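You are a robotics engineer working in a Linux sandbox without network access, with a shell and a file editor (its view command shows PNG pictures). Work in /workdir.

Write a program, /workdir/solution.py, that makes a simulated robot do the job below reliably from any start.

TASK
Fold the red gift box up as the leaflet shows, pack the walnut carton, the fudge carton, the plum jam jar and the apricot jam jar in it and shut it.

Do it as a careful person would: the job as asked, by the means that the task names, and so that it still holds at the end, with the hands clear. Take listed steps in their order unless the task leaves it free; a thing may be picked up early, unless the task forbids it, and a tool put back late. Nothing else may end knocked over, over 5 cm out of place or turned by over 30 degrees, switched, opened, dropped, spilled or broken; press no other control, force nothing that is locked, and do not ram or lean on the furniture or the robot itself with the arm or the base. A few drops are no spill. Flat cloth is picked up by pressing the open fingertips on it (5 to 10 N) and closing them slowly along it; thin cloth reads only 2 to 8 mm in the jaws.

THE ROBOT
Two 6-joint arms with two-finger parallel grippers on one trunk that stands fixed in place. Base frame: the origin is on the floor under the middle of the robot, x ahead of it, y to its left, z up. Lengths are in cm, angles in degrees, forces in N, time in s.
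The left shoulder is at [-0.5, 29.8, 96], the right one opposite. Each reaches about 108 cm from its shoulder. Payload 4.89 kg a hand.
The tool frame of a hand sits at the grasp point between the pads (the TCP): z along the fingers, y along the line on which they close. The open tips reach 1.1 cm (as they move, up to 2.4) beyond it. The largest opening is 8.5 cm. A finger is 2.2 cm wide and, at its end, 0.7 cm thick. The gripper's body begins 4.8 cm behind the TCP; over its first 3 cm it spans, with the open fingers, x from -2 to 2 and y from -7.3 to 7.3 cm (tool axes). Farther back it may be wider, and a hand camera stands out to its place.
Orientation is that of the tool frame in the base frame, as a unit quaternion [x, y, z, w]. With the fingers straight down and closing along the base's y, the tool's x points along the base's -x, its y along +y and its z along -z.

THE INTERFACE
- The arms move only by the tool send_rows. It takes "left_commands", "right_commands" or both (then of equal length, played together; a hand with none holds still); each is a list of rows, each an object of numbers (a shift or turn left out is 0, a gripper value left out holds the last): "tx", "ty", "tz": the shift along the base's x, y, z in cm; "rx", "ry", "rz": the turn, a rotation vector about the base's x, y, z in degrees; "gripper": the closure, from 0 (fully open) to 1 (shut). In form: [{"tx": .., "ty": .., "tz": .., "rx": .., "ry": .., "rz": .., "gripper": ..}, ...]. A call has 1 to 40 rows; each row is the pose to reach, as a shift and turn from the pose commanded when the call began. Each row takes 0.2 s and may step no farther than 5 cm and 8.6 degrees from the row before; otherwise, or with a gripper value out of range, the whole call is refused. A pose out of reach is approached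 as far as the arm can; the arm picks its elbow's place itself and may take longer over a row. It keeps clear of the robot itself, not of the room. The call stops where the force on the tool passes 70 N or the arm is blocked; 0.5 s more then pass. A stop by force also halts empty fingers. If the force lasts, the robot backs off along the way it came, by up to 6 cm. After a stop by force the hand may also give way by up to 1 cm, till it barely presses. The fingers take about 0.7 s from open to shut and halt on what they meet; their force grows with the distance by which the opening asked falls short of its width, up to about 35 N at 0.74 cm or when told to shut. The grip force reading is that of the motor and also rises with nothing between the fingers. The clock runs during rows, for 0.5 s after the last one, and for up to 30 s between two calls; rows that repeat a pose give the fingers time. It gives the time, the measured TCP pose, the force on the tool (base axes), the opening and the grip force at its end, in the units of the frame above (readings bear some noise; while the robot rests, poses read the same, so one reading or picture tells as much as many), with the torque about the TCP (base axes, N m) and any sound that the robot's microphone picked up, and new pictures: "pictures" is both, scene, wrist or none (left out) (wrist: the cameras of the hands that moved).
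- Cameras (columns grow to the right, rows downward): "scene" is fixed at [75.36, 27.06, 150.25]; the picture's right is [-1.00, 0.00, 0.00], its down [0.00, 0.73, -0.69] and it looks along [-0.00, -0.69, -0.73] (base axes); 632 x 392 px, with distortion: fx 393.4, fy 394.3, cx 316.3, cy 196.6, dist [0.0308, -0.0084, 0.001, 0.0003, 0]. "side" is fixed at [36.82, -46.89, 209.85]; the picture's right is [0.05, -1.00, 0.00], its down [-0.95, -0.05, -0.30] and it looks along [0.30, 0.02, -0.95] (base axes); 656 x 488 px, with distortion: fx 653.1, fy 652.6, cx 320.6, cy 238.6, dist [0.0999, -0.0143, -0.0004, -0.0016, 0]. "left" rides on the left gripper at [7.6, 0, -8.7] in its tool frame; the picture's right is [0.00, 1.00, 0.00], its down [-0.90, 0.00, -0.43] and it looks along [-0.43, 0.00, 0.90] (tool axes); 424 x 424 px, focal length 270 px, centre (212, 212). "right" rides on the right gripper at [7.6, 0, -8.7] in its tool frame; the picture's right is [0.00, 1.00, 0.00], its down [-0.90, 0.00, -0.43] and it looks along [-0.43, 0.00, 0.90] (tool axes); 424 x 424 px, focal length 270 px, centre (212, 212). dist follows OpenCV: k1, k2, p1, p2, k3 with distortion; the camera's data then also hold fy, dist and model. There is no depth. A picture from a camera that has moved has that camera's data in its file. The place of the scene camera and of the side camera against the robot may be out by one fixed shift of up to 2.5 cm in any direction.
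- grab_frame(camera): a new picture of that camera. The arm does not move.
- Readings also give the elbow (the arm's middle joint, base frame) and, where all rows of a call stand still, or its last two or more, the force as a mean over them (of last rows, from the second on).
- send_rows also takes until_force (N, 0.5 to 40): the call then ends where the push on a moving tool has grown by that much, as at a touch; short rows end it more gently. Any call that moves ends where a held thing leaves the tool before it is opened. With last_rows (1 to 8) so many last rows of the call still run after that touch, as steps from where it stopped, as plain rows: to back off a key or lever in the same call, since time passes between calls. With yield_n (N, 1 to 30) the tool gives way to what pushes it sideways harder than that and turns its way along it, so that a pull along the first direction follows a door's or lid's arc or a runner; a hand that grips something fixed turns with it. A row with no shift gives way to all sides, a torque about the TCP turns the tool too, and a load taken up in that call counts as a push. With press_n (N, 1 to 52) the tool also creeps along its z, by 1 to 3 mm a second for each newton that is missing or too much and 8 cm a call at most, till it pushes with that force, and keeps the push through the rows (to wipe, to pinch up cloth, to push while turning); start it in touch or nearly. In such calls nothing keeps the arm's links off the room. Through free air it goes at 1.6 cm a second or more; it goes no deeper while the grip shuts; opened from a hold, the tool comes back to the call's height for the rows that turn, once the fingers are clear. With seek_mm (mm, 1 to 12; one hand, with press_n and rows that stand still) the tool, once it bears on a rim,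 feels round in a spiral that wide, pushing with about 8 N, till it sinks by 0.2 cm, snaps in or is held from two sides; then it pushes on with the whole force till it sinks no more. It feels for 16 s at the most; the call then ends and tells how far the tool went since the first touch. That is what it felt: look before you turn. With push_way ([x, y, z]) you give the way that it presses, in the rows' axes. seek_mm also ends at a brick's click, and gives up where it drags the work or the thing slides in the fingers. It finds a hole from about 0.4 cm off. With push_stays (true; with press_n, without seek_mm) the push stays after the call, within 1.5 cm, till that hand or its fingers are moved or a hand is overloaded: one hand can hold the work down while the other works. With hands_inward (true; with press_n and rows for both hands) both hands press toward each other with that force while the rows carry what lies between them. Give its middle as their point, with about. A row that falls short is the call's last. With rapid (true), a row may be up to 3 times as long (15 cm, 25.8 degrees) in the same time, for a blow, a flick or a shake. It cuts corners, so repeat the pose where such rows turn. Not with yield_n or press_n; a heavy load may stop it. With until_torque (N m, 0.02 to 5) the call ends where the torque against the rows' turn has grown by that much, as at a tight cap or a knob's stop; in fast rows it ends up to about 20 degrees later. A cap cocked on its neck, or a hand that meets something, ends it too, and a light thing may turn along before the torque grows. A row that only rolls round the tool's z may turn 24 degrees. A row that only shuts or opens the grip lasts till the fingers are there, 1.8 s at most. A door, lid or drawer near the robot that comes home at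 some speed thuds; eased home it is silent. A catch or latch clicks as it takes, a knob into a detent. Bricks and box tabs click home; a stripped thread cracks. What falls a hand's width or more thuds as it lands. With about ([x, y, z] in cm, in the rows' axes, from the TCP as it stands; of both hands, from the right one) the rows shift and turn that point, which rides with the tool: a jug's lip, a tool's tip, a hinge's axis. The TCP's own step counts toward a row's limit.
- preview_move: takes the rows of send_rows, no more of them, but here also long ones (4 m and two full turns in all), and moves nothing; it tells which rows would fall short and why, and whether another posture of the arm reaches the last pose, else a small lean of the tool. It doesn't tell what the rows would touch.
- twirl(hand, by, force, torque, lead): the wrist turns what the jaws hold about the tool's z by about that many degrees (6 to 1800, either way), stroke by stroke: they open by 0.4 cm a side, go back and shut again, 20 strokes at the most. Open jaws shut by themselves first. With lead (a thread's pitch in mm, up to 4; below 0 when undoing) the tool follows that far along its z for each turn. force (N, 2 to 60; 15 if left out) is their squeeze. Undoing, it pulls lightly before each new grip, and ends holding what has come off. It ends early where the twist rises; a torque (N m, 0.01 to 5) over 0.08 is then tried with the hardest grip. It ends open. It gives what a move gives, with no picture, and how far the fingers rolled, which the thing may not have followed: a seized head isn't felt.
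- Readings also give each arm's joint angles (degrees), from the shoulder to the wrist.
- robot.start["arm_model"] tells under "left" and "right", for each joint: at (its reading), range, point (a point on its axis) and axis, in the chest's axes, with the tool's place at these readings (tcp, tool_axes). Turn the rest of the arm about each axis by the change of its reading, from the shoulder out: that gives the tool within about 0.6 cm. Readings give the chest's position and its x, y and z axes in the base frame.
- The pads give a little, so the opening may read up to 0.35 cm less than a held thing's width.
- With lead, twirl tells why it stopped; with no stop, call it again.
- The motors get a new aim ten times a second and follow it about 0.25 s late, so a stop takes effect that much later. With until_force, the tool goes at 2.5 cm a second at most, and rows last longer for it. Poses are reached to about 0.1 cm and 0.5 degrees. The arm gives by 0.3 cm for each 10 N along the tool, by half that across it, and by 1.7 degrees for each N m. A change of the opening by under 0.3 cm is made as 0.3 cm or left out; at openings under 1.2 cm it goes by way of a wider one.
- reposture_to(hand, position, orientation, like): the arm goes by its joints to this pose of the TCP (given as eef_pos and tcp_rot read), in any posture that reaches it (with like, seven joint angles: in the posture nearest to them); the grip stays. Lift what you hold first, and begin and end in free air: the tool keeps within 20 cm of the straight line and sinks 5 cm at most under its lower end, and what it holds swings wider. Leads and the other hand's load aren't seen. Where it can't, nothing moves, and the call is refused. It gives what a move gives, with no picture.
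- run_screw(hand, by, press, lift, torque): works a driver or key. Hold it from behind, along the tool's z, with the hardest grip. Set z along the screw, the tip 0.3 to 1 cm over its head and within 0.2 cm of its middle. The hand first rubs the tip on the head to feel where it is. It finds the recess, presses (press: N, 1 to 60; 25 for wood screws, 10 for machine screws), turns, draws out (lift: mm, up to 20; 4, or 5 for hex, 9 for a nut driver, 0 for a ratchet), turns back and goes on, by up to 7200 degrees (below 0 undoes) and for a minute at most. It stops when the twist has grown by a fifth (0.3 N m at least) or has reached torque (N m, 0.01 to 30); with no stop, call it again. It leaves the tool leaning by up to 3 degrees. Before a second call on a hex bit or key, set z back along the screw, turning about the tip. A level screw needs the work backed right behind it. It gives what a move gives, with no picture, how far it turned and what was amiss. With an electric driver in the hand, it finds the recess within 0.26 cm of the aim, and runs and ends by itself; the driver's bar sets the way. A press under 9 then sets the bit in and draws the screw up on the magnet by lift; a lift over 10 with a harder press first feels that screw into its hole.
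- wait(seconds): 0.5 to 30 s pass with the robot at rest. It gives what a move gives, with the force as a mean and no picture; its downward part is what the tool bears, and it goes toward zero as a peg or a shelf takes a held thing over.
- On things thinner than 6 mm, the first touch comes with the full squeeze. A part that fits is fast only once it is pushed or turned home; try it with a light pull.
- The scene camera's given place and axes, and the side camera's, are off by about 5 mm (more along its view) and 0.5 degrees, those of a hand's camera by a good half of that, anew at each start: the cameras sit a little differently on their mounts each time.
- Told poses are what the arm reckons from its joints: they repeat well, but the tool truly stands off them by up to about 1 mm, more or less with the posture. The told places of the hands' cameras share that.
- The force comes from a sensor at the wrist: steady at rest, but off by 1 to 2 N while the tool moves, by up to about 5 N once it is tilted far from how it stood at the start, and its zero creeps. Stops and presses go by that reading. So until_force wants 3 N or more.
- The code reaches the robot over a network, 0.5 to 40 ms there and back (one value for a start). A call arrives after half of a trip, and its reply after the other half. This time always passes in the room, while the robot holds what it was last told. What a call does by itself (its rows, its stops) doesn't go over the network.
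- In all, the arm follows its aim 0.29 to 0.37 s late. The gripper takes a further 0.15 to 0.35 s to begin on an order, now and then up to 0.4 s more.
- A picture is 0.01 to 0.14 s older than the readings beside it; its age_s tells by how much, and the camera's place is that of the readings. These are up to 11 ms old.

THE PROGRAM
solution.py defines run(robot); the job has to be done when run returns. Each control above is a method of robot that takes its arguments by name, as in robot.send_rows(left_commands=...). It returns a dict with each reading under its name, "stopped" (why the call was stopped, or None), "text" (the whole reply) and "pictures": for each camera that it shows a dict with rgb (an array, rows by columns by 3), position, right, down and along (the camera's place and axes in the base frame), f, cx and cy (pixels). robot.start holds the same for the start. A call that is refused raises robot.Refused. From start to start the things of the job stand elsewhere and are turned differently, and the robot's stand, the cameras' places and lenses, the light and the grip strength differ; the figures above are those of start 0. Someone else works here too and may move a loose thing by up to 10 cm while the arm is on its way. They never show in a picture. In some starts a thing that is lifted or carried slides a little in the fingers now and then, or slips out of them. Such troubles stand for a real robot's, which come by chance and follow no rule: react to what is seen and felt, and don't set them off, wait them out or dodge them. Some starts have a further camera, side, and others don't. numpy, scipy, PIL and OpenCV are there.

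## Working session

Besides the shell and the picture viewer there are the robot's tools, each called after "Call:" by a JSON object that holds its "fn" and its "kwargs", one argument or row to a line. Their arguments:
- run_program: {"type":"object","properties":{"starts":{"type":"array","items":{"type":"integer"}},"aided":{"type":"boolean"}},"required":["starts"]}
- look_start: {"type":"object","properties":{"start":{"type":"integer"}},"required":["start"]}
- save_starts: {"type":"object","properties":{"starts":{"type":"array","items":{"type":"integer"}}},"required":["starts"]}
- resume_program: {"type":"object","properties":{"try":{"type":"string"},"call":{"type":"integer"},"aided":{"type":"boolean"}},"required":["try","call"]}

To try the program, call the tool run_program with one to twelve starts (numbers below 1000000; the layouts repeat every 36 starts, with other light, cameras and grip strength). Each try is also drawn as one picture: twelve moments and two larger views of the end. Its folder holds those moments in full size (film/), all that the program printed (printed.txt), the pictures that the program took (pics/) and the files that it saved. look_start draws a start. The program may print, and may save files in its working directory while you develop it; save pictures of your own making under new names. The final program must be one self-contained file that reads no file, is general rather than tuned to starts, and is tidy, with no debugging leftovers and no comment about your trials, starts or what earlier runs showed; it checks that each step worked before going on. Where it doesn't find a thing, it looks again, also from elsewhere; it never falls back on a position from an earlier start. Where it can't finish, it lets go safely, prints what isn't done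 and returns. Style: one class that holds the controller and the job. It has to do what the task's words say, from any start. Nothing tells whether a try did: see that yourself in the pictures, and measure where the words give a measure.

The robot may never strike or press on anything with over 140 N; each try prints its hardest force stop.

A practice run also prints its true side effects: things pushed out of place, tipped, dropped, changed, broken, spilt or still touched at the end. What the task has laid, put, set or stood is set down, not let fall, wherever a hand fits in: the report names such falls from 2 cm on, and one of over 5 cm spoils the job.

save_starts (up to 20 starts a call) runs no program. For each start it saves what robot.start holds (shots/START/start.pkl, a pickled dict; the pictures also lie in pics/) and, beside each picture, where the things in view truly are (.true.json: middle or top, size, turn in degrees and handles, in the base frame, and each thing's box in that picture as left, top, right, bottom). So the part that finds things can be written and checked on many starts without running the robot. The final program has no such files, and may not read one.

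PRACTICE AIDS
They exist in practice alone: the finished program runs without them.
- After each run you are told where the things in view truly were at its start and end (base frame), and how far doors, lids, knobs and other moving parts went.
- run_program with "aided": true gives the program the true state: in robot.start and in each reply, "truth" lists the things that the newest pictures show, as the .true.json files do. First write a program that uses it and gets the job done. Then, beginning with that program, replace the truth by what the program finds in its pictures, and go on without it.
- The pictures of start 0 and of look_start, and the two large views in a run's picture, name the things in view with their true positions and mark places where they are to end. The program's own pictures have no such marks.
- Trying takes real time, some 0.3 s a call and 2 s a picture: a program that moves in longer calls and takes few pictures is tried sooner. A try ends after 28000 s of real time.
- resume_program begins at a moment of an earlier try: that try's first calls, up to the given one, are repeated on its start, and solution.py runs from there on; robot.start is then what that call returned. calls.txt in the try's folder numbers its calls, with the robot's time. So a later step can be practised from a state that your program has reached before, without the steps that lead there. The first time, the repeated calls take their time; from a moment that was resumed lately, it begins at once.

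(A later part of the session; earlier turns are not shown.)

```bash
cd /workdir && cat src/d_job.py
```

```text
    # ------------------------------------------------------------ trying and checking

    def ensure(self, what, action, done, tries=4):
        """Repeats an action till its check holds; after trouble it lets go and looks at the box anew."""
        trouble = 'the check failed'
        for _ in range(tries):
            try:
                action()
            except RuntimeError as error:
                trouble = error
                self.let_go()
                self.inspect({name: self.box[name] for name in FLAPS if name not in self.locked})
            if done():
                return
        raise RuntimeError(f'could not {what}: {trouble}')

    def let_go(self):
        """Opens both hands a little and takes them up and apart."""
        self.carrying = False
        for hand in sorted(HANDS, key=lambda h: -self.pose(h)[0][2]):
            self.aims[hand] = self.pose(hand)
            try:
                self.grip(hand, min(self.gap(hand) + 1.5, OPEN))
                self.lift_off(hand, 28)
                self.stand_by(hand)
            except RuntimeError:
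                continue

    # ------------------------------------------------------------ moving the goods

    def grasp_pose(self, name, place, lean, floor=0.0):
        """The tool at goods that lie at (x, y, yaw), leaning about the line on which the jaws close."""
        axes = turn(Z, place[2]) @ turn(Y, -lean) @ DOWN
        tips = vec(*place[:2], TABLE + floor + (0.9 if 'carton' in name else 2.8))
        return tips - tip_length(4.3) * axes[:, 2], axes

    def least_lean(self, name):
        """How far the right hand has to lean to reach one of the goods."""
        place = self.goods[name]
        if 'jar' in name:
            place[2] = math.degrees(math.atan2(place[1] + 42, place[0])) if place[1] > -42 else 0
        for lean in (20, 27, 34, 41):
            position, axes = self.grasp_pose(name, place + (1, 0, 0), lean)
            if self.can_reach(RIGHT, (position + 12 * Z, axes), (position, axes)):
                return lean
        raise RuntimeError(f'the {name} is out of reach')

    def holds(self, name):
        return abs(self.gap(RIGHT) - GOODS[name][2][1]) < 0.45

    def pick(self, name, height):
        """Looks at one of the goods from close by, takes it and returns the tool's lean."""
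        for _ in range(6):
            if self.is_inside(name):
                raise RuntimeError(f'the {name} lies in the box')
            lean, before = self.least_lean(name), self.goods[name].copy()
            position, axes = self.grasp_pose(name, before, lean)
            self.travel(RIGHT, position + 8 * Z - 3 * axes[:, 2], axes, OPEN, height)
            if not self.spot(name, [self.snap(RIGHT)]):
                self.search(name)
                continue
            if np.linalg.norm(self.goods[name][:2] - before[:2]) > 1.5:
                continue
            if 'jar' in name:
                self.goods[name][2] = before[2]
            position, axes = self.grasp_pose(name, self.goods[name], lean)
            self.reach({RIGHT: (position + 3.5 * Z, axes, 7.2)})
            if not self.move(RIGHT, (position,), until_force=6):
                self.grip(RIGHT, SHUT)
                if self.holds(name):
                    self.carrying = True
                    return lean
            self.grip(RIGHT, 7.2)
        raise RuntimeError(f'the {name} could not be gripped')

    def headroom(self, name, start, end):
        """How high a load has to be carried to clear the other goods between two places."""
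        way = [start[:2] + (end[:2] - start[:2]) * k for k in np.linspace(0, 1, 30)]
        return 1.2 + max([GOODS[other][2][2] for other, place in self.goods.items()
                          if other != name and np.linalg.norm(way - place[:2], axis=1).min() < 8] + [CARD])

    def carry(self, name, *way):
        self.move(RIGHT, *way, STILL, step=2.5, twist=6.0)
        if not self.holds(name):
            raise RuntimeError(f'the {name} slipped out of the fingers')

    def set_down(self, name, position, gap):
        """Lowers the load till it stands, and lets go of it."""
        self.carrying = False
        self.move(RIGHT, (position - 0.6 * Z,), until_force=4, step=0.4)
        if not self.holds(name):
            raise RuntimeError(f'the {name} slipped out of the fingers')
        self.grip(RIGHT, gap)
        self.lift_off(RIGHT, 10)

    def put_aside(self, name):
        lean = self.pick(name, 14)
        start = self.goods[name]
        others = [place[:2] for other, place in self.goods.items() if other != name]
        free = [spot for spot in SHELF if all(np.linalg.norm(spot - place) > 8.4 for place in others)]
        spot = min(free, key=lambda s: self.headroom(name, start, s))
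        lift = self.headroom(name, start, spot) * Z
        position, axes = self.grasp_pose(name, vec(*spot, 0), lean)
        self.carry(name, (self.aims[RIGHT][0] + lift,), (position + lift, axes), (position + 1.2 * Z,))
        self.set_down(name, position, 7.2)
        self.goods[name] = vec(*spot, 0)

    def in_the_way(self, name):
        x, y, _ = self.goods[name]
        return y > -66 and (x < 81 or y > -47.5)

    def clear_work_place(self):
        for name in reversed(GOODS):
            if self.in_the_way(name):
                self.ensure(f'put the {name} aside', lambda: self.put_aside(name), lambda: not self.in_the_way(name))

    # ------------------------------------------------------------ creasing the blank

    def off_place(self, place=WORK_PLACE):
        return math.hypot(self.box['x'] - place['x'], self.box['y'] - place['y'])

    def in_place(self, place):
        return self.off_place(place) < 1.5 and abs(self.box['yaw'] - place['yaw']) < 5

    def slide_blank(self):
        """Draws the blank toward the work place under the open fingertips, which slip a little on it."""
        shift = vec(WORK_PLACE['x'] + 4.5 - self.box['x'], WORK_PLACE['y'] - 1 - self.box['y'], 0)
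        stroke = shift * min(1.25, 9 / np.linalg.norm(shift))
        start = self.at(1, 0, CARD + tip_length(OPEN) + 0.4) - stroke * 0.15
        self.travel(RIGHT, start, self.box_axes() @ DOWN, OPEN)
        self.press_down(RIGHT, 8, rows=5)
        self.move(RIGHT, (self.aims[RIGHT][0] + stroke,), step=0.8, press_n=8, push_way=[0, 0, -1])
        self.lift_off(RIGHT)
        self.box.update(x=self.box['x'] + 0.8 * stroke[0], y=self.box['y'] + 0.8 * stroke[1])
        self.inspect(eyes={RIGHT: (-6, -6, 40)})

    def hold(self, hand, u, v, tilt=25, gap=4.3, force=42):
        """Presses the blank on the table, the hand leaning to its own side, and keeps the push."""
        axes = self.box_axes() @ turn(X, -tilt * SIDE[hand]) @ turn(Z, -90 * SIDE[hand]) @ DOWN
        tips = self.at(u, v * SIDE[hand], CARD + 0.4 + FINGER * math.sin(math.radians(tilt)))
        self.travel(hand, tips - tip_length(gap) * axes[:, 2], axes, gap, 19)
        self.press_down(hand, force, push_stays=True)

    def pry(self, hand, flap, u, v, radius, end, dwell=0):
        """Lifts a flat flap by the friction of a finger's side on its edge, then pushes it on from below."""
        outward = self.box_axes() @ vec(*PANELS[flap][2], 0)
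        edge = self.at(u, v, TIP)
        self.travel(hand, edge + (FINGER + 0.5) * outward, tool_axes(-Z, np.cross(outward, Z)), SHUT)
        flat = bool(self.box[flap] < 8)
        if flat and not self.bear_on(hand, -outward, 14, 1.6):
            raise RuntimeError(f'the edge of the {flap} was not felt')
        start = self.aims[hand][0] if flat else edge + (FINGER - 0.2) * outward

        def arc(angle, bite):
            along, up = (radius - bite) * heading(angle)
            return start + (along - radius) * outward + up * Z

        lift = [(4, 0.05), (10, 0.1), (17, 0.17), (24, 0.22), (30, 0.27), (30, 0.27), (30, -0.8), (12, -0.8), (1, -0.8)]
        push = [(1, -0.8), (1, 0.1), (1, 0.1), (8, 0.2), (16, 0.25), (24, 0.3), (32, 0.3)]
        way = [arc(*point) for point in lift * flat + push]
        way += list(np.linspace(way[-1], arc(end, 0.3 if end < 60 else 1.2), 2 if end < 60 else 5)[1:])
        self.move(hand, *[(point,) for point in way])
        if dwell:
            self.dwell(dwell)
        self.move(hand, (way[-1] + (1.5 if end < 60 else 4.5) * outward,))
        self.lift_off(hand)

    def lift_front_wall(self):
        self.hold(LEFT, 5, 3.5, tilt=30)
        self.pry(RIGHT, 'front wall', -12.7, 3.5, 6.55, 102, dwell=1)
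        self.lift_off(LEFT)
        self.inspect({'front wall': 55})

    def front_pinch(self, angle, v):
        tips, panel = self.on_panel('front wall', -10.0, v, {'front wall': angle})
        axes = tool_axes(panel[:, 0], -panel[:, 2])
        return tips - TIP * axes[:, 2], axes

    def take_front_wall(self, v):
        """Pinches the front wall with the right hand and stands it up."""
        now = max(self.box['front wall'], 45)
        position, axes = self.front_pinch(now, v)
        self.travel(RIGHT, position - 4 * axes[:, 2], axes, 4.3, 18)
        self.move(RIGHT, (position,), STILL)
        self.grip(RIGHT, SHUT)
        if not 0.12 < self.gap(RIGHT) < 0.7:
            raise RuntimeError('the front wall is not between the fingers')
        self.move(RIGHT, *[self.front_pinch(a, v) for a in np.linspace(now, 88, 5)[1:]])

    def square_up(self):
        """Takes the blank to the work place by its front wall and sets that crease."""
        self.stand_by(LEFT)
        self.take_front_wall(-3)
        self.box.update(WORK_PLACE)
        self.move(RIGHT, self.front_pinch(90, -3), step=1.5, twist=3.0)
        self.move(RIGHT, *[self.front_pinch(a, -3) for a in (97, 105)])
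        self.dwell(7)
        self.move(RIGHT, *[self.front_pinch(a, -3) for a in (90, 80, 70, 60)])
        self.grip(RIGHT, 3.4)
        self.back_off(RIGHT, 4)
        self.inspect({'front wall': 60})

    def lift_inner_wall(self, hand):
        self.hold(OTHER[hand], 0.5, 3.5)
        self.pry(hand, f'{hand} inner wall', 0, 23.45 * SIDE[hand], 6.33, 45)
        self.lift_off(OTHER[hand])
        self.inspect({f'{hand} inner wall': 15})

    def fold_back_ear(self, hand):
        self.hold(OTHER[hand], 8.6, 3, tilt=30)
        self.pry(hand, f'{hand} back ear', 8.6, 15.15 * SIDE[hand], 5.65, 102, dwell=6)
        self.lift_off(OTHER[hand])
        self.inspect({f'{hand} back ear': 62})

    def fold_front_ear(self, hand):
        """Sweeps a fingertip from outside round the ear, which stands off the table with the front wall."""
        self.hold(OTHER[hand], 1, 3.5)
        way = [self.at(u, v * SIDE[hand], 3.6 + TIP)
               for u, v in ((-12.5, 13.5), (-7, 13.5), (-4.5, 12.5), (-3.5, 11), (-3.5, 10.1), (-3.5, 14))]
        self.travel(hand, way[0], self.box_axes() @ turn(Z, -45 * SIDE[hand]) @ DOWN, SHUT)
        self.move(hand, *[(point,) for point in way[1:-1]], step=1.5)
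        self.dwell(6)
        self.move(hand, (way[-1],))
        self.lift_off(hand)
        self.lift_off(OTHER[hand])
        self.inspect({f'{hand} front ear': 59})

    def draw_back_wall(self, hand, angles, gap, lean, inset=0.0):
        """Draws the back wall up with a fingertip that sweeps along the upper edge of its ear."""
        way = []
        for angle in np.linspace(*angles, int((angles[1] - angles[0]) / 8)):
            forward, up = heading(np.interp(angle, [60, 110], [0, lean]))
            fingers, closing = vec(up, 0, -forward), vec(forward, 0, up)
            u, w = vec(6.15, HALF) + 6.55 * heading(angle)
            v = (10.75 - np.interp(angle, [65, 105], [0, inset])) * SIDE[hand]
            place = vec(u, v, w) - tip_length(gap) * fingers + (-gap / 2 if gap else 0.47) * closing
            way.append((self.at(*place), self.box_axes() @ tool_axes(fingers, closing * SIDE[hand])))
        self.travel(hand, *way[0], gap, 16)
        self.move(hand, *way[1:])

    def crease_back_wall(self):
        self.hold(LEFT, -1.5, 2, gap=0.8, force=40)
        self.draw_back_wall(RIGHT, (8 + min(self.box['back wall'], 35), 112), SHUT, 20)
        self.dwell(8)
        self.move(RIGHT, (self.aims[RIGHT][0] + vec(-1, -1, 4),))
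        self.move(RIGHT, (self.aims[RIGHT][0] + vec(-2, -6, 6),))
        self.lift_off(LEFT, 19)
        self.inspect({'back wall': 38})

    def side_pose(self, hand, slope, tips, gap, u=0.0):
        """The tool pointing inward and down across a side wall; tips is (outward, up)."""
        axes = self.box_axes() @ turn(X, -SIDE[hand] * (90 - slope)) @ DOWN
        return self.at(u, tips[0] * SIDE[hand], tips[1]) - tip_length(gap) * axes[:, 2], axes, gap

    def side_wall_point(self, outer, rim, inner, depth):
        """(outward, up) of a point on the inner wall, given the three creases of a side."""
        return vec(9.8, HALF) + 6.63 * heading(outer) + 0.69 * heading(outer + rim) + depth * heading(outer + rim + inner)

    def crease_outer_wall(self, hand):
        """Gets a finger under the lifted inner wall, takes it loosely and leads the whole side upright."""
        def scoop(v, w):
            return self.side_pose(hand, 45, vec(v, w) + 2.15 * heading(135), 4.3)

        def lead(angle, gap=1.3):
            tips = self.side_wall_point(angle, 7, 17, 3) + 0.6 * heading(angle + 100)
            return self.side_pose(hand, np.interp(angle, [23, 100], [45, 100]), tips, gap)

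        self.hold(OTHER[hand], -1.2, 2.5, tilt=25 if hand == RIGHT else 12, gap=0.8, force=40)
        now = self.box[f'{hand} outer wall']
        if now < 8:
            now = 23
            tips = self.side_wall_point(now, 5, 17, 3)
            self.travel(hand, *scoop(24, 0.55))
            self.move(hand, scoop(22, 0.55), scoop(21.2, 1.5), self.side_pose(hand, 45, tips, 4.3), step=1.5)
        else:
            position, axes, gap = lead(now, 4.3)
            self.travel(hand, position - 5 * axes[:, 2], axes, gap, 22)
            self.move(hand, (position,), step=1.5)
        self.move(hand, (None, None, 1.3), STILL, STILL)
        self.move(hand, *[lead(a) for a in np.linspace(now + 7, 99, 8)])
        self.dwell(9)
        self.move(hand, lead(85), lead(72), lead(60), (None, None, 3.0))
        self.back_off(hand, 5)
        self.rise(hand, 20)
        self.lift_off(OTHER[hand], 20)
        self.inspect({f'{hand} outer wall': 53})

    def crease(self, flap, least, action, *args):
        self.ensure(f'crease the {flap}', lambda: action(*args), lambda: self.box[flap] > least)

    def crease_blank(self):
        """Brings the blank to the work place and bends each crease, so that the walls go up together."""
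        if self.off_place() > 7:
            self.ensure('draw the blank closer', self.slide_blank, lambda: self.off_place() < 7, 6)
        self.crease('front wall', 35, self.lift_front_wall)
        self.ensure('square up the blank', self.square_up, lambda: self.in_place(WORK_PLACE) and self.box['front wall'] > 52)
        for hand in HANDS:
            self.crease(f'{hand} inner wall', 9, self.lift_inner_wall, hand)
            self.crease(f'{hand} back ear', 52, self.fold_back_ear, hand)
            self.crease(f'{hand} front ear', 50, self.fold_front_ear, hand)
        self.crease('back wall', 28, self.crease_back_wall)
        for hand in (RIGHT, LEFT):
            self.crease(f'{hand} outer wall', 46, self.crease_outer_wall, hand)

    # ------------------------------------------------------------ making the tray

    def stand_walls_up(self):
        """Stands front and back wall up; the left hand ends pressing on their two left ears."""
        self.take_front_wall(-5.5)
        self.draw_back_wall(LEFT, (self.box['back wall'] + 7, 116), 7.0, 0, inset=1.25)
        self.press_down(LEFT, 20, push_stays=True)
        self.grip(RIGHT, 2.5)
        self.rise(RIGHT, 20)

    def book_pose(self, hand, outer, rim, inner, depth):
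        """The jaws astride a side wall's rim, one tip on the outer wall and one on the inner."""
        inside = self.side_wall_point(outer, rim, inner, depth) + HALF * heading(outer + rim + inner - 90)
        outside = vec(9.8, HALF) + 5.2 * heading(outer) + HALF * heading(outer - 90)
        across = inside - outside
        slope, gap = math.degrees(math.atan2(across[1], across[0])) % 360 - 90, np.linalg.norm(across)
        if slope < 25:
            slope, gap = 25, 5.3
        elif slope > 90:
            slope, gap = 90, -across[0]
        return self.side_pose(hand, slope, inside - gap / 2 * heading(slope + 90), gap, u=1.5)

    def roll_side(self, hand):
        """Shuts a side wall over its ears like a book, then presses the rim till the tabs click."""
        way = [self.book_pose(hand, *creases) for creases in (
            (30, 3, 18, 4.0), (50, 5, 20, 4.5), (65, 15, 28, 5.2), (72, 22, 34, 5.5), (78, 30, 40, 5.6),
            (84, 35, 48, 5.6), (88, 40, 55, 5.6), (90, 47, 61, 5.6), (91, 54, 68, 5.6), (91, 61, 75, 5.6),
            (91, 68, 82, 5.5), (91, 74, 90, 5.3), (91, 78, 96, 5.0))]
        position, axes, gap = way[0]
        self.travel(hand, position + self.box_axes() @ Y * 4 * SIDE[hand], axes, gap, 18)
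        self.heard = ''
        self.move(hand, *way, step=1.0, twist=5.0)
        axes = self.box_axes() @ turn(Y, -35) @ DOWN
        self.move(hand, (self.at(1.5, 9.47 * SIDE[hand], 3.4) - TIP * axes[:, 2], axes), (None, None, SHUT), STILL)
        self.press_down(hand, 50, rows=14)
        if self.heard.count('click') < 2:
            raise RuntimeError(f'the tabs of the {hand} wall did not click')
        self.box.update({f'{hand} {part}': 90 for part in ('front ear', 'back ear', 'outer wall', 'rim', 'inner wall')})

    def make_tray(self):
        self.stand_walls_up()
        self.box.update({'front wall': 89, 'back wall': 88, 'left front ear': 86, 'left back ear': 86})
        self.roll_side(RIGHT)
        self.lift_off(LEFT, 20)
        self.inspect({'left outer wall': 43}, {LEFT: BLANK_EYES[LEFT]})
        self.roll_side(LEFT)
        for hand in HANDS:
            self.grip(hand, 2.1)
            self.lift_off(hand, 20)
        self.inspect({'front wall': 90, 'back wall': 90}, TRAY_EYES)
        if any(abs(self.box[wall] - 90) > 8 for wall in ('front wall', 'back wall', 'left outer wall', 'right outer wall')):
            raise RuntimeError('the walls do not stand upright')
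        self.locked = dict.fromkeys(TRAY, 90.0)

    def move_tray(self):
        """Takes the tray by its right wall to its place."""
        def on_wall():
            axes = self.box_axes() @ turn(Y, -20) @ DOWN
            return self.at(-1, -9.47, 4.5) - TIP * axes[:, 2], axes

        position, axes = on_wall()
        self.travel(RIGHT, position + 4 * Z, axes, 3.6, 22)
        if self.move(RIGHT, (position,), until_force=6):
            raise RuntimeError('the fingers met the rim')
        self.grip(RIGHT, SHUT)
        if not 0.5 < self.gap(RIGHT) < 1.4:
            raise RuntimeError('the right wall is not between the fingers')
        self.box.update(TRAY_PLACE)
        self.move(RIGHT, on_wall(), STILL, step=1.0, twist=3.0)
        self.grip(RIGHT, 2.6)
        self.lift_off(RIGHT, 20)
        self.inspect()

    def place_tray(self):
        if not self.in_place(TRAY_PLACE):
            self.ensure('bring the box to its place', self.move_tray, lambda: self.in_place(TRAY_PLACE))

    # ------------------------------------------------------------ packing

    def in_box(self, name):
        """(u, v) of one of the goods."""
        return (self.box_axes().T @ (vec(*self.goods[name][:2], TABLE) - self.at(0, 0, 0)))[:2]

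    def is_inside(self, name):
        u, v = self.in_box(name)
        return bool(self.locked) and abs(u) < 6 and abs(v) < 9

    def is_packed(self, name):
        u, v = self.in_box(name)
        return abs(u) < 4.2 and abs(v - PACKED_AT[name][1]) < (0.7 if 'carton' in name else 6)

    def lift_in(self, name, u, v):
        """Carries one of the goods low over the table, then over the right wall, and sets it down in the box."""
        if self.least_lean(name) > 20:
            self.put_aside(name)
        gate = self.at(-2, -24, 0)
        self.travel(RIGHT, gate + 16 * Z, self.box_axes() @ turn(Y, -20) @ DOWN, OPEN, 22)
        lean = self.pick(name, 14)
        lift = self.headroom(name, self.goods[name], gate) * Z
        outside, axes = self.grasp_pose(name, vec(*gate[:2], self.box['yaw']), lean)
        place = vec(*self.at(u, v, 0)[:2], self.box['yaw'])
        inside, _ = self.grasp_pose(name, place, lean, CARD)
        self.carry(name, (self.aims[RIGHT][0] + lift,), (outside + lift, axes))
        self.carry(name, (outside + 9 * Z,), (inside + 9 * Z,))
        if self.move(RIGHT, (inside + 1.5 * Z,), until_force=8):
            self.rise(RIGHT, 10)
            raise RuntimeError(f'the {name} met something on the way into the box')
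        self.set_down(name, inside, GOODS[name][2][1] + 0.9)
        self.goods[name] = place

    def push_to_wall(self, name):
        """Slides a carton to its side wall, where the open hand has no room."""
        (u, v), goal = self.in_box(name), PACKED_AT[name][1]
        side, axes = np.sign(goal), self.box_axes() @ turn(Y, -20) @ DOWN

        def tips(across, w):
            return self.at(u, across, w) - TIP * axes[:, 2], axes, SHUT

        behind = np.clip(v - 3.5 * side, -2.4, 2.4)
        self.travel(RIGHT, *tips(behind, 6), 10)
        if self.move(RIGHT, tips(behind, 1.3), until_force=6):
            raise RuntimeError(f'there is no room behind the {name}')
        self.move(RIGHT, tips(goal - 3.1 * side, 1.3), tips(side, 1.3), tips(side, 8), step=1.5)

    def find_packed(self, name):
        """Looks for one of the goods in the box and, if it isn't there, on the table."""
        self.move(RIGHT, (self.at(-5, 0, 16),))
        for eye in ((-7, 0, 34), (-5, 6, 32), (-5, -6, 32)):
            if self.spot(name, self.inspect(eyes={RIGHT: eye}), CARD):
                return
        self.search(name)

    def put_in(self, name):
        u, v = PACKED_AT[name]
        if not self.is_inside(name):
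            self.lift_in(name, u, np.clip(v, -2.3, 2.3))
        if 'carton' in name:
            self.push_to_wall(name)
        self.find_packed(name)

    def pack(self):
        for name in GOODS:
            self.place_tray()
            self.stand_by(LEFT)
            self.ensure(f'pack the {name}', lambda: self.put_in(name), lambda: self.is_packed(name), 6)

    # ------------------------------------------------------------ shutting

    def crease_tuck(self):
        """Bends the tuck flap forward with the end of the shut fingers on its upper edge."""
        def on_edge(angle, sink=0.0):
            axes = self.box_axes() @ turn(Y, -0.24 * angle) @ DOWN
            return self.on_panel('tuck', 30.7, -3, {'tuck': angle})[0] - (TIP - sink) * axes[:, 2], axes

        now = self.box['tuck']
        position, axes = on_edge(now)
        self.travel(RIGHT, position + Z, axes, SHUT, 29)
        if not self.move(RIGHT, (position - 0.6 * Z,), until_force=3, step=0.4):
            raise RuntimeError('the edge of the tuck flap was not felt')
        self.move(RIGHT, *[on_edge(now + a, sink) for a, sink in ((8, 0.25), (16, 0.25), (24, 0.2), (32, 0.1))], step=0.6)
        self.move(RIGHT, *[on_edge(a) for a in np.linspace(min(now + 40, 104), 104, 9)])
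        self.dwell(7)
        self.move(RIGHT, on_edge(90), on_edge(75), on_edge(60), on_edge(60, -4))
        self.inspect({'tuck': 61})

    def wing_pose(self, hand, wing, lid, back=0.0):
        """The tool at a wing's front corner, slanted so that it passes under the tuck flap."""
        tips, panel = self.on_panel(f'{hand} wing', 20.0, 12.2 * SIDE[hand], {f'{hand} wing': wing, 'lid': lid})
        axes = tool_axes(-panel @ vec(*heading(33 * SIDE[hand]), 0), -SIDE[hand] * panel[:, 2])
        return tips - (TIP + back) * axes[:, 2], axes

    def start_wings(self):
        """Folds both wings in and lowers the lid by them till they are between the side walls."""
        lid = self.box['lid']
        wings = {hand: self.box[f'{hand} wing'] if lid < 10 else 76 for hand in HANDS}
        for hand in HANDS:
            self.travel(hand, *self.wing_pose(hand, wings[hand], lid, 5), 4.3, 28)
        self.play({hand: [self.wing_pose(hand, wings[hand], lid), STILL] for hand in HANDS})
        self.play({hand: [(None, None, SHUT)] for hand in HANDS})
        if not all(0.12 < self.gap(hand) < 0.7 for hand in HANDS):
            raise RuntimeError('a wing is not between the fingers')
        self.play({hand: [self.wing_pose(hand, a, lid) for a in np.linspace(wings[hand], 96, 13)] for hand in HANDS})
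        if self.play({hand: [self.wing_pose(hand, 96, a) for a in np.linspace(lid, 50, 13)] for hand in HANDS},
                     until_force=15):
            raise RuntimeError('the wings caught on the side walls')
        self.dwell(7)
        self.play({hand: [(None, None, 2.6), STILL, self.wing_pose(hand, 96, 50, 4)] for hand in HANDS})
        for hand in HANDS:
            position, axes = self.aims[hand]
            aside = self.box_axes() @ Y * SIDE[hand]
            steeper = turn(self.box_axes() @ Y, 12) @ axes
            self.move(hand, (position + 3 * aside,), (position + 9 * aside + Z, steeper), (position + 12 * aside + 12 * Z,))
        self.inspect({'lid': 26, 'left wing': 82, 'right wing': 82})

    def wings_are_in(self):
        return self.box['lid'] > 17 and all(self.box[f'{hand} wing'] > 68 for hand in HANDS)

    def lid_pose(self, lid, tuck, lean=None, gap=None):
        """The jaws astride the lid's front crease, one tip on the lid and one on the tuck flap."""
        crease = vec(6.15, 6.55 + HALF) + 12 * heading(lid + 90)
        upper = crease - 2.5 * heading(lid + 90) + HALF * heading(lid)
        lower = crease + 3.8 * heading(lid + tuck + 90) + HALF * heading(lid + tuck)
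        if lean is None:
            lean, gap = math.degrees(math.atan2(*(upper - lower)[::-1])), np.linalg.norm(upper - lower)
        forward, up = heading(lean)
        axes = self.box_axes() @ tool_axes(vec(up, 0, -forward), -vec(forward, 0, up))
        u, w = upper - gap / 2 * heading(lean)
        return self.at(u, 0, w) - tip_length(gap) * axes[:, 2], axes, gap

    def hold_tray(self):
        """Both fingertips of the left hand press on the left rim, so that the box can neither slide nor turn."""
        axes = self.box_axes() @ turn(X, -20) @ turn(Z, -90) @ DOWN
        self.travel(LEFT, self.at(-1, 13, 12) - tip_length(7) * axes[:, 2], axes, 7, 22)
        self.reach({LEFT: (self.at(-1, 10.4, 7.1) - tip_length(7) * axes[:, 2], axes)}, step=2.0)
        self.press_down(LEFT, 40, rows=8, push_stays=True)

    def shut_lid(self):
        """Curls the tuck flap in behind the front wall and presses the lid home."""
        self.hold_tray()
        lid = min(self.box['lid'] - 5, 50)
        self.travel(RIGHT, *self.lid_pose(lid, 60, 0, 8.4), 27)
        lower = [self.lid_pose(a, 60, 0, 8.4) for a in np.linspace(lid, 55, 26)]
        meet = [self.lid_pose(54, 60, 0, gap) for gap in np.repeat(np.linspace(8.4, 5.7, 9), 2)]
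        curl = [self.lid_pose(54, a) for a in (62, 70, 80, 90, 100, 107, 113, 113)]
        enter = [self.lid_pose(*angles) for angles in ((57, 113), (60, 113), (63, 112), (66, 110))]
        press = [self.lid_pose(a, 90, 20, gap) for a, gap in ((66, 5), (67, 6), (68, 7), (75, 7), (82, 7), (90, 7))]
        for way in (lower, meet, curl, enter, press):
            if self.move(RIGHT, *way, twist=3.0, until_force=20):
                raise RuntimeError('the lid caught on the way')
        self.dwell(8)
        self.rise(RIGHT, 18)
        self.lift_off(LEFT, 18)
        self.inspect({'lid': 88, 'tuck': 92})

    def shut(self):
        self.place_tray()
        self.crease('tuck', 48, self.crease_tuck)
        self.ensure('fold the wings in', self.start_wings, self.wings_are_in)
        self.ensure('shut the lid', self.shut_lid, lambda: self.box['lid'] > 83)

    # ------------------------------------------------------------ the job

    def run(self):
        steps = [
            ('finding the things', self.survey),
            ('clearing the work place', self.clear_work_place),
            ('creasing the box', self.crease_blank),
            ('folding the box up', self.make_tray),
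            ('packing', self.pack),
            ('shutting the box', self.shut),
        ]
        for index, (_, step) in enumerate(steps):
            try:
                step()
            except (RuntimeError, self.robot.Refused) as error:
                self.let_go()
                print(f'Stopped: {error}. Not done: {", ".join(name for name, _ in steps[index:])}.')
                return
        for hand in HANDS:
            self.stand_by(hand)
        print('The gift box is folded, packed and shut.')


def run(robot):
    GiftBoxPacker(robot).run()
```

```bash
cd /workdir && cat src/c_vision.py; cat src/z_debug.py
```

```text
    # ------------------------------------------------------------ model of the box

    def placements(self, box):
        """Rotation and shift that take each panel from the flat blank to the base frame."""
        placed = {'bottom': (turn(Z, box['yaw']), vec(box['x'], box['y'], TABLE + HALF))}
        for name in FLAPS:
            parent, crease, (du, dv), _ = PANELS[name]
            axes, shift = placed[parent]
            fold, pivot = turn(vec(dv, -du, 0), box[name]), vec(*crease, 0)
            placed[name] = axes @ fold, shift + axes @ (pivot - fold @ pivot)
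        return placed

    def on_panel(self, name, u, v, angles):
        """A point of a panel and the panel's axes, with some creases at other angles."""
        axes, shift = self.placements({**self.box, **angles})[name]
        return shift + axes @ vec(u, v, 0), axes

    def box_axes(self):
        return turn(Z, self.box['yaw'])

    def at(self, u, v, w):
        return vec(self.box['x'], self.box['y'], TABLE) + self.box_axes() @ vec(u, v, w)

    # ------------------------------------------------------------ pictures

    def make_view(self, hand, picture):
        """A wrist picture, balanced on its grey parts and split into red, dark and the rest."""
        rgb = np.asarray(picture['rgb'], np.float32)
        high, low = rgb.max(2), rgb.min(2)
        grey = (high - low < 0.25 * high) & (low > 70) & (high < 245)
        if grey.sum() > 500:
            cast = np.median(rgb[grey] / rgb[grey].mean(1, keepdims=True), 0)
            rgb = rgb / cast.astype(np.float32)
        soft = cv2.GaussianBlur(rgb, (0, 0), 0.8)
        hue, saturation, value = cv2.split(cv2.cvtColor(soft, cv2.COLOR_RGB2HSV))
        saturation[saturation * value < 12] = 0
        red = (saturation > 0.33) & ((hue < 13) | (hue > 340))
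        return dict(
            hand=hand, hue=hue, saturation=saturation, red=red, blind=(value < 45) & ~red,
            redness=soft[..., 0] - np.maximum(soft[..., 1], soft[..., 2]),
            position=vec(*picture['position']), f=picture['f'], centre=vec(picture['cx'], picture['cy']) - 0.5,
            axes=np.column_stack([picture['right'], picture['down'], picture['along']]))

    def look(self, sights):
        """Takes the hands' cameras to {hand: (place, point to look at, roll)} and returns their views."""
        targets = {}
        for hand, (eye, target, roll) in sights.items():
            axes = tool_axes(vec(*target) - eye, turn(Z, roll) @ Y) @ turn(Z, 90) @ CAMERA_AXES.T
            targets[hand] = (eye - axes @ CAMERA_AT, axes, OPEN)
            self.rise(hand, 22)
        self.reach(targets)
        return [self.snap(hand) for hand in sights]

    def snap(self, hand):
        return self.make_view(hand, self.robot.grab_frame(camera=hand)['pictures'][hand])

    def camera(self, view, mounts=None):
        """Place and axes of a view's camera, corrected for how it sits on its mount."""
        mount = (mounts or self.mounts)[view['hand']]
        return view['position'] + view['axes'] @ mount[:3], view['axes'] @ cv2.Rodrigues(np.radians(mount[3:]))[0]

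    def project(self, view, points, mounts=None):
        position, axes = self.camera(view, mounts)
        local = (points - position) @ axes
        return view['centre'] + view['f'] * local[..., :2] / np.maximum(local[..., 2:], 1.0)

    def unproject(self, view, pixels, height):
        """Where the rays through some pixels meet a level plane over the table."""
        position, axes = self.camera(view)
        flat = (np.atleast_2d(pixels) - view['centre']) / view['f']
        rays = np.column_stack([flat, np.ones(len(flat))]) @ axes.T
        return position + rays * (TABLE + height - position[2]) / np.minimum(rays[:, 2:], -0.05)

    # ------------------------------------------------------------ finding the box

    def silhouette(self, view, placed, scale=1.0):
        mask = np.zeros([int(n * scale) for n in view['red'].shape], np.uint8)
        outlines = [shift + np.array(PANELS[name][3]) @ axes[:, :2].T for name, (axes, shift) in placed.items()]
        pixels = (self.project(view, np.vstack(outlines)) + 0.5) * scale - 0.5
        for corners in np.split(pixels, np.cumsum([len(o) for o in outlines])[:-1]):
            cv2.fillConvexPoly(mask, np.round(corners * 8).astype(np.int32), 1, shift=3)
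        return mask

    def mismatch(self, views, box):
        """Share of the seen area where the model and the red in the pictures disagree."""
        placed, wrong, total = self.placements(box), 0, 1
        for view in views:
            model = self.silhouette(view, placed, 0.5).astype(bool)
            red, seen = view['red'][::2, ::2], ~view['blind'][::2, ::2]
            wrong += np.count_nonzero((model ^ red) & seen)
            total += np.count_nonzero(red)
        return wrong / total

    def rough_place(self, views, box):
        """Slides and turns the model till it covers the red best."""
        best = self.mismatch(views, box)
        for step in (4, 2, 1, 0.5):
            for _ in range(8):
                trials = [{**box, key: box[key] + sign * step * (3 if key == 'yaw' else 1)}
                          for key in PLACE for sign in (1, -1)]
                scores = [self.mismatch(views, trial) for trial in trials]
                if min(scores) >= best:
                    break
                best, box = min(scores), trials[int(np.argmin(scores))]
        return box

    def rough_angles(self, views, box, flaps):
        """Tries each flap over its whole range; without clear evidence it keeps its angle."""
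        for name in flaps:
            angles = [box[name]] + list(range(0, 105, 8))
            scores = [self.mismatch(views, {**box, name: a}) + 2e-5 * abs(a - box[name]) for a in angles]
            box = {**box, name: angles[int(np.argmin(scores))]}
        return box

    def edge_points(self, view, box, reach):
        """Points on the model's outline with their normals, the red edges found there, and how many show."""
        placed = self.placements(box)
        eye, mask = self.camera(view)[0], self.silhouette(view, placed)
        names, points, tangents = [], [], []
        for name, (axes, shift) in placed.items():
            corners = np.column_stack([PANELS[name][3], np.zeros(len(PANELS[name][3]))])
            local_eye = (eye - shift) @ axes
            for a, b in zip(corners, np.roll(corners, -1, 0)):
                outward = np.cross(b - a, Z)
                outward *= np.sign(outward @ (a - corners.mean(0)))
                face = np.sign(local_eye[2]) * (-1 if outward @ (local_eye - a) > 0 else 1)
                count = int(np.linalg.norm(b - a) / 0.6)
                for k in range(1, count):
                    names.append(name)
                    points.append(a + (b - a) * k / count + Z * face * HALF)
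                    tangents.append(unit(b - a))
        names, points = np.array(names), np.array(points)
        pixels = self.project(view, self.carry_points(placed, names, points))
        along = self.project(view, self.carry_points(placed, names, points + 0.1 * np.array(tangents))) - pixels
        normals = along[:, ::-1] * (1, -1) / (np.linalg.norm(along, axis=1, keepdims=True) + 1e-9)

        def sample(image, offsets):
            grid = (pixels[:, None] + normals[:, None] * np.asarray(offsets)[:, None]).astype(np.float32)
            return cv2.remap(image.astype(np.float32), grid[..., 0], grid[..., 1], cv2.INTER_LINEAR,
                             borderMode=cv2.BORDER_CONSTANT, borderValue=math.nan)

        normals *= np.where(sample(mask, [3]) > 0.5, -1, 1)
        usable = (sample(mask, [-3.5])[:, 0] > 0.5) & (sample(mask, [2, 3.5, 5]).max(1) < 0.5)
        showing = np.count_nonzero(usable & (sample(view['blind'], [-3, 3]).max(1) < 0.5))
        offsets = np.arange(-reach - 2.5, reach + 2.6, 0.5)
        redness, red, blind = (sample(view[key], offsets) for key in ('redness', 'red', 'blind'))
        drop = np.nan_to_num(redness[:, 3:-7] - redness[:, 7:-3])
        valid = (red[:, :-10] > 0.5) & (red[:, 10:] < 0.5) & (blind[:, 10:] < 0.5)
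        best = np.argmax(valid * drop / (1 + (offsets[5:-5] / reach) ** 2), 1)
        rows = np.arange(len(best))
        usable &= valid[rows, best] & (drop[rows, best] > 8)
        inside, outside = redness[rows, best], redness[rows, best + 10]
        window = redness[rows[:, None], best[:, None] + np.arange(11)]
        share = np.clip((window - outside[:, None]) / np.maximum(inside - outside, 1)[:, None], 0, 1)
        found = offsets[best] + 0.5 * (share.sum(1) - 0.5)
        usable &= np.isfinite(found)
        return names[usable], points[usable], normals[usable], (pixels + normals * found[:, None])[usable], showing

    def carry_points(self, placed, names, points):
        carried = np.empty_like(points)
        for name, (axes, shift) in placed.items():
            chosen = names == name
            carried[chosen] = shift + points[chosen] @ axes.T
        return carried

    def fine_fit(self, views, box, flaps, calibrate=False):
        """Fits place, crease angles and, if asked, the cameras' mounts to the red edges.

        Also gives the share of the outline that agrees, in the view where it is least."""
        keys = PLACE + list(flaps)
        hands = HANDS if calibrate else ()
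        prior = np.concatenate([[box[key] for key in keys]] + [np.zeros(6) for _ in hands])
        slack = np.concatenate([[5, 5, 15], np.full(len(flaps), 4.0)] + [[0.1] * 3 + [0.1] * 3 for _ in hands])
        state = np.concatenate([prior[:len(keys)]] + [self.mounts[hand] for hand in hands])

        def unpack(x):
            return {**box, **dict(zip(keys, x))}, {**self.mounts, **dict(zip(hands, x[len(keys):].reshape(-1, 6)))}

        def errors(x):
            trial, mounts = unpack(x)
            placed = self.placements(trial)
            return np.concatenate([
                ((self.project(view, self.carry_points(placed, names, points), mounts) - found) * normals).sum(1)
                for view, (names, points, normals, found, _) in zip(views, edges)])

        for reach, tolerance in ((12, 4), (8, 2), (5, 1), (3, 0.6), (3, 0.6)):
            edges = [self.edge_points(view, unpack(state)[0], reach) for view in views]
            for _ in range(2):
                error = errors(state)
                slope = np.column_stack([(errors(state + 0.01 * e) - error) / 0.01 for e in np.eye(len(state))])
                weighted = slope.T / (1 + (error / tolerance) ** 2)
                state = state - np.linalg.solve(weighted @ slope + np.diag(slack ** -2.0),
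                                                weighted @ error + (state - prior) / slack ** 2)
            self.mounts = unpack(state)[1]
        close = np.split(np.abs(errors(state)) < 2, np.cumsum([len(edge[0]) for edge in edges])[:-1])
        return unpack(state)[0], min((hits.sum() + 1) / (edge[4] + 10) for hits, edge in zip(close, edges))

    def first_guess(self, views):
        """The flat blank, from the middle of the largest red patch and a sweep through all turns."""
        patches = []
        for view in views:
            count, labels, stats, middles = cv2.connectedComponentsWithStats(view['red'].astype(np.uint8))
            patches += [(stats[k, cv2.CC_STAT_AREA], self.unproject(view, middles[k], 0)[0]) for k in range(1, count)]
        if not patches:
            return None
        middle = max(patches, key=lambda patch: patch[0])[1]
        guesses = []
        for yaw in range(-180, 180, 30):
            x, y = middle[:2] - 5 * heading(yaw)
            guesses.append(self.rough_place(views, dict.fromkeys(FLAPS, 0.0) | dict(x=x, y=y, yaw=yaw)))
        return min(guesses, key=lambda guess: self.mismatch(views, guess))

    def survey(self):
        """Finds the blank and the goods, and how the two cameras sit on their mounts."""
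        for lift in (0, 3, 6):
            self.stand_by(RIGHT)
            views = self.look({LEFT: (vec(66, -8, 113 + lift), (82, -26, TABLE), 0)})
            self.stand_by(LEFT)
            for eye, target, roll in SURVEY:
                views += self.look({RIGHT: (vec(*eye) + lift * Z, target, roll)})
            self.mounts = {hand: np.zeros(6) for hand in HANDS}
            guess = self.first_guess(views[-1:]) or self.first_guess(views)
            if guess:
                self.box, agreement = self.fine_fit(views, self.rough_place(views, guess), [], calibrate=True)
                if agreement > 0.7:
                    for name in GOODS:
                        if not self.spot(name, views[1:]):
                            self.search(name)
                    return
        raise RuntimeError('the flat box is not to be seen')

    def inspect(self, expected=None, eyes=None):
        """Looks at the box and brings its model up to date; expected holds the flaps that were worked on."""
        expected, eyes = expected or {}, eyes or (LID_EYES if self.locked else BLANK_EYES)
        loose = [name for name in FLAPS if name not in self.locked]
        for attempt, offset in enumerate((vec(0, 0, 0), vec(-4, 2, 4), vec(3, -2, 6))):
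            middle, target = self.at(0, 0, 0), self.at(6, 0, 6 if self.locked else 0)
            views = self.look({hand: (middle + eye + offset * (1, SIDE[hand], 1), target + 0.15 * eye[1] * Y, 0)
                               for hand, eye in eyes.items()})
            box = {**self.box, **expected, **self.locked}
            for flaps in (expected, loose if attempt else expected):
                box = self.rough_place(views, self.rough_angles(views, box, flaps))
            box, agreement = self.fine_fit(views, box, loose)
            if agreement > 0.62:
                self.box = box
                return views
        raise RuntimeError('the box does not look as it should')

    # ------------------------------------------------------------ finding the goods

    def patches(self, view, name):
        """Outlines of the whole patches that have the colour of one of the goods."""
        (low, high), saturations = GOODS[name][:2]
        for least in saturations:
            mask = ((view['saturation'] > least) & (view['hue'] > low) & (view['hue'] < high)).astype(np.uint8)
            mask = cv2.morphologyEx(mask, cv2.MORPH_CLOSE, np.ones((3, 3), np.uint8))
            mask = cv2.morphologyEx(mask, cv2.MORPH_OPEN, np.ones((5, 5) if 'jar' in name else (3, 3), np.uint8))
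            for contour in cv2.findContours(mask, cv2.RETR_EXTERNAL, cv2.CHAIN_APPROX_NONE)[0]:
                if cv2.contourArea(cv2.convexHull(contour)) > 150 and 1 < contour.min() and contour.max() < len(mask) - 2:
                    yield contour[:, 0].astype(float)

    def find_in_view(self, view, name, floor):
        """Fits a carton's or jar's shape to each patch of its colour: [(misfit, (x, y, yaw))], best first."""
        size, lower = GOODS[name][2:]
        ways = np.array([heading(a) for a in range(0, 360, 15)])
        ring = ways if 'jar' in name else np.array([(1, 1), (1, -1), (-1, -1), (-1, 1)])
        shape = np.array([(*(p * size[:2] / 2), floor + h) for p in ring for h in (lower, size[2])])
        fits = []
        for pixels in self.patches(view, name):
            support = (pixels @ ways.T).max(0)

            def errors(x):
                corners = self.project(view, shape @ turn(Z, x[2]).T + vec(x[0], x[1], TABLE))
                return np.append((corners @ ways.T).max(0) + x[3] - support, 2 * x[3])

            x, y, _ = self.unproject(view, pixels.mean(0), floor + (lower + size[2]) / 2)[0]
            fit = min((least_squares(errors, [x, y, yaw, 0], max_nfev=15) for yaw in (-60, 0, 60)), key=lambda f: f.cost)
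            x, y, yaw, _ = fit.x
            misfit = np.sqrt(np.mean(fit.fun ** 2)) * np.linalg.norm(vec(x, y, TABLE) - view['position']) / view['f']
            if y < 18 and ('jar' in name or self.shows_label(view, vec(x, y, TABLE + floor + size[2]))):
                fits.append((misfit, vec(x, y, (yaw + 90) % 180 - 90 if 'carton' in name else 0)))
        return sorted(fits, key=lambda fit: fit[0])

    def shows_label(self, view, top):
        column, row = np.round(self.project(view, top)).astype(int)
        patch = np.s_[max(row - 4, 0):row + 5, max(column - 4, 0):column + 5]
        return np.count_nonzero((view['saturation'][patch] < 0.3) & ~view['blind'][patch]) > 50

    def spot(self, name, views, floor=0.0):
        """Notes where one of the goods lies if a view shows it."""
        fits = [fit for view in views for fit in self.find_in_view(view, name, floor) if fit[0] < 0.32]
        if fits:
            self.goods[name] = min(fits, key=lambda fit: fit[0])[1]
        return bool(fits)

    def search(self, name):
        """Looks for one of the goods round the place where it was last seen, then all over the table."""
        sights = list(SURVEY) + [((60, -62, 112), (76, -70, TABLE), 0), ((66, -8, 112), (78, 0, TABLE), 20)]
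        if name in self.goods:
            sights.sort(key=lambda sight: np.linalg.norm(self.goods[name][:2] - sight[1][:2]))
        for eye, target, roll in sights:
            if self.spot(name, self.look({RIGHT: (vec(*eye), target, roll)})):
                return
        raise RuntimeError(f'the {name} is not to be seen')


import pickle, sys, time, traceback
np.set_printoptions(suppress=True, precision=2, linewidth=200)
_AB = lambda n: 'lid' if n == 'lid' else ''.join(w[0] for w in n.replace('wall top', 'rim').replace('lid wing', 'wing').replace('tuck flap','tuck').split())


class Spy:
    def __init__(s, r):
        s._r = r; s.start = r.start; s.Refused = r.Refused; s.n = 0; s.t = 0; s.truth = {}; s.fresh = {}; s.f = open('log.txt', 'w')
    def log(s, *a):
        print(f'#{s.n} {s.t:.0f}s', *a, file=s.f, flush=True)
    def peek(s, tag='', cams=('scene', 'side')):
        s.fresh = {}
        for c in cams:
            if c in s.start['pictures'] or c in HANDS or c == 'scene': s.grab_frame(camera=c)
        b = s.fresh.get('red gift box') or s.fresh.get('red gift box inside')
        s.log('PEEK', tag, (b['centre'], b['yaw'] + 90, b.get('tilt')) if b else '', *[f"{_AB(n[13:])}={t['now']:.0f}" for n, t in sorted(s.fresh.items()) if n.startswith('red') and 'now' in t])
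    def __getattr__(s, n):
        def f(**k):
            o = getattr(s._r, n)(**k); s.n += 1; s.t = o.get('time', s.t)
            for t in o.get('truth', []) or []:
                s.truth[t['name']] = s.fresh[t['name']] = t
            if n in ('send_rows', 'wait'):
                ex = [l for l in o['text'].split('\n') if l.strip() and not re.match(r'(stops so far|time|left_|right_|chest|left joints|right joints|stopped)', l)]
                hs = [h for h in HANDS if h + '_commands' in k]
                opt = {a: b for a, b in k.items() if 'commands' not in a and a != 'push_way'}
                s.log('  .', opt or '', *[f"{h[0]}[{len(k[h+'_commands'])}] {vec(*o[h+'_eef_pos'])} F{vec(*o[h+'_contact_force']).round(1)} g{o[h+'_finger_gap']}" for h in hs],
                      *[f"({h[0]}F{vec(*o[h+'_contact_force']).round(0)})" for h in HANDS if h not in hs and np.linalg.norm(o[h+'_contact_force']) > 8],
                      'STOP ' + o['stopped'][:90] if o['stopped'] else '', *['TEXT ' + l[:200] for l in ex])
            if o.get('stopped') and 'left the tool' in o['stopped']: s.log('LEFT-TOOL')
            return o
        return f


def _wrap(name):
    inner = getattr(GiftBoxPacker, name)
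    def f(self, *a, **k):
        r = self.robot
        if name not in ('inspect', 'spot', 'fine_fit'):
            r.log('>', name, *[x for x in a if isinstance(x, (str, int, float))])
            r.states[r.n] = pickle.dumps({x: getattr(self, x) for x in vars(self) if x not in ('robot', 'reply', 'aims')}); pickle.dump(r.states, open('states.pkl', 'wb'))
        if name == 'inspect': r.fresh = {}
        try:
            o = inner(self, *a, **k)
        except RuntimeError as e:
            if not getattr(e, 'told', 0):
                r.log('!!', name, e); print(f'#{r.n} !!', name, *[x for x in a if isinstance(x, str)], e); e.told = 1
            raise
        if name == 'fine_fit': r.agree = o[1]; r.fit = o[0]
        if name in ('inspect', 'survey'):
            T = {_AB(n[13:]): t['now'] for n, t in r.fresh.items() if n.startswith('red') and 'now' in t}; b = r.fresh.get('red gift box')
            r.log('SEE', f'{r.agree:.2f}', vec(*[self.box[x] for x in PLACE]), (b['centre'][:2], b['yaw'] + 90) if b else '',
                  *[f"{_AB(n)}={self.box[n]:.0f}" + (f"/{T[_AB(n)]:.0f}" if _AB(n) in T else '') for n in FLAPS if n not in self.locked and (abs(self.box[n]) > 3 or abs(T.get(_AB(n), 0)) > 3)])
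            if name == 'survey': r.log('mounts', self.mounts)
        if name == 'spot':
            t = r.truth.get(a[0]); r.log('SPOT', a[0], o and self.goods[a[0]], (t['centre'], (t['yaw'] + 180) % 180 - 90, t['tilt']) if t else '')
        return o
    setattr(GiftBoxPacker, name, f)


for _n in ('survey inspect spot fine_fit search put_aside pick slide_blank lift_front_wall square_up lift_inner_wall fold_back_ear fold_front_ear '
           'crease_back_wall crease_outer_wall stand_walls_up roll_side put_in move_tray lift_in push_to_wall crease_tuck start_wings shut_lid let_go '
           'clear_work_place crease_blank make_tray pack shut').split() + list(globals().get('EXTRA', [])):
    if hasattr(GiftBoxPacker, _n): _wrap(_n)


def run(robot):
    r = Spy(robot); r.states = {}
    g = GiftBoxPacker(r)
    if 'RESUME' in globals():
        r.n = RESUME['call']; vars(g).update(pickle.loads(RESUME['state'])); exec(RESUME['code'], {**globals(), 'g': g, 'r': r})
    else:
        g.run()
```

```bash
cd /workdir && cat tools/lg.sh; cat tools/sum.py; ls runs | tail -12; python3 tools/sum.py 050
```

```text
#!/bin/bash
# short log of a run
cd /workdir; for r in "$@"; do echo "== $r"; grep -v '   \. ' runs/$r/log.txt | cut -c1-230; done
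"""sum.py PREFIX : one short block a run"""
import sys,glob,re,collections
for d in sorted(sum([glob.glob(f'/workdir/runs/{a}*') for a in sys.argv[1:]],[])):
    try: L=open(d+'/log.txt').read().split('\n')
    except OSError: print(d,'no log'); continue
    steps=[l.split('> ')[1].split()[0] for l in L if ' > ' in l]; c=collections.Counter(steps)
    norm=dict(lift_inner_wall=2,fold_back_ear=2,fold_front_ear=2,crease_outer_wall=2,roll_side=2,put_in=4,lift_in=4,push_to_wall=2)
    sees=[l for l in L if ' SEE ' in l]; ag=[float(l.split()[3]) for l in sees]
    print('==',d.split('/')[-1],L[-2].split()[:2],'last:',steps[-1:],'extra:',{k:v for k,v in c.items() if v>norm.get(k,1) and k not in('pick','put_aside')},'aside',c['put_aside'],'minagree',min(ag or [0]))
    for l in L:
        if '!!' in l: print('   ',l[:150])
    if sees: print('   ',sees[-1][:170])
047_start3
048_start3
049_start19
049_start27
049_start44
049_start5
049_start52
049_start85
050_start19
050_start27
050_start44
050_start5
== 050_start19 ['#110', '169s'] last: ['let_go'] extra: {'lift_front_wall': 4, 'let_go': 5} aside 3 minagree 0.86
    #64 108s !! lift_front_wall a pose was out of reach
    #75 123s !! lift_front_wall a pose was out of reach
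    #85 136s !! lift_front_wall a pose was out of reach
    #95 150s !! lift_front_wall a pose was out of reach
    #104 160s !! crease_blank could not crease the front wall: a pose was out of reach
    #104 160s SEE 0.93 [ 72.52 -26.16 -19.91] ([72.6, -26.1], -20.0)
== 050_start27 ['#338', '630s'] last: ['let_go'] extra: {} aside 3 minagree 0.9
    #326 608s !! roll_side the tabs of the right wall did not click
    #307 559s SEE 0.94 [ 68.57 -23.33  -0.12] ([68.7, -23.3], 0.0) fw=55/53 bw=40 lfe=65/64 lbe=64/62 low=53/53 liw=17/16 rfe=64/62 rbe=65/63 row=51/52 riw=19/16
== 050_start44 ['#356', '651s'] last: ['let_go'] extra: {'crease_back_wall': 3} aside 2 minagree 0.81
    #346 630s !! roll_side the tabs of the right wall did not click
    #329 586s SEE 0.96 [ 68.36 -23.45  -2.13] ([68.3, -23.4], -2.0) fw=52/50 bw=41 lfe=67/67 lbe=67/65 low=54/53 lr=-5/1 liw=11/4 rfe=64/62 rbe=64/61 row=52/52 rr=4/1 riw=17/
== 050_start5 ['#391', '734s'] last: ['let_go'] extra: {'slide_blank': 2, 'crease_back_wall': 3} aside 3 minagree 0.88
    #381 717s !! roll_side the tabs of the left wall did not click
    #367 686s SEE 0.91 [ 68.77 -23.54  -1.18] ([68.6, -23.3], -2.0) fw=90/90 bw=90/89 lfe=85 lbe=86 low=43 lr=3 liw=14 rfe=90/90 rbe=90/90 row=91/90 rr=90/94 riw=90/86
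```

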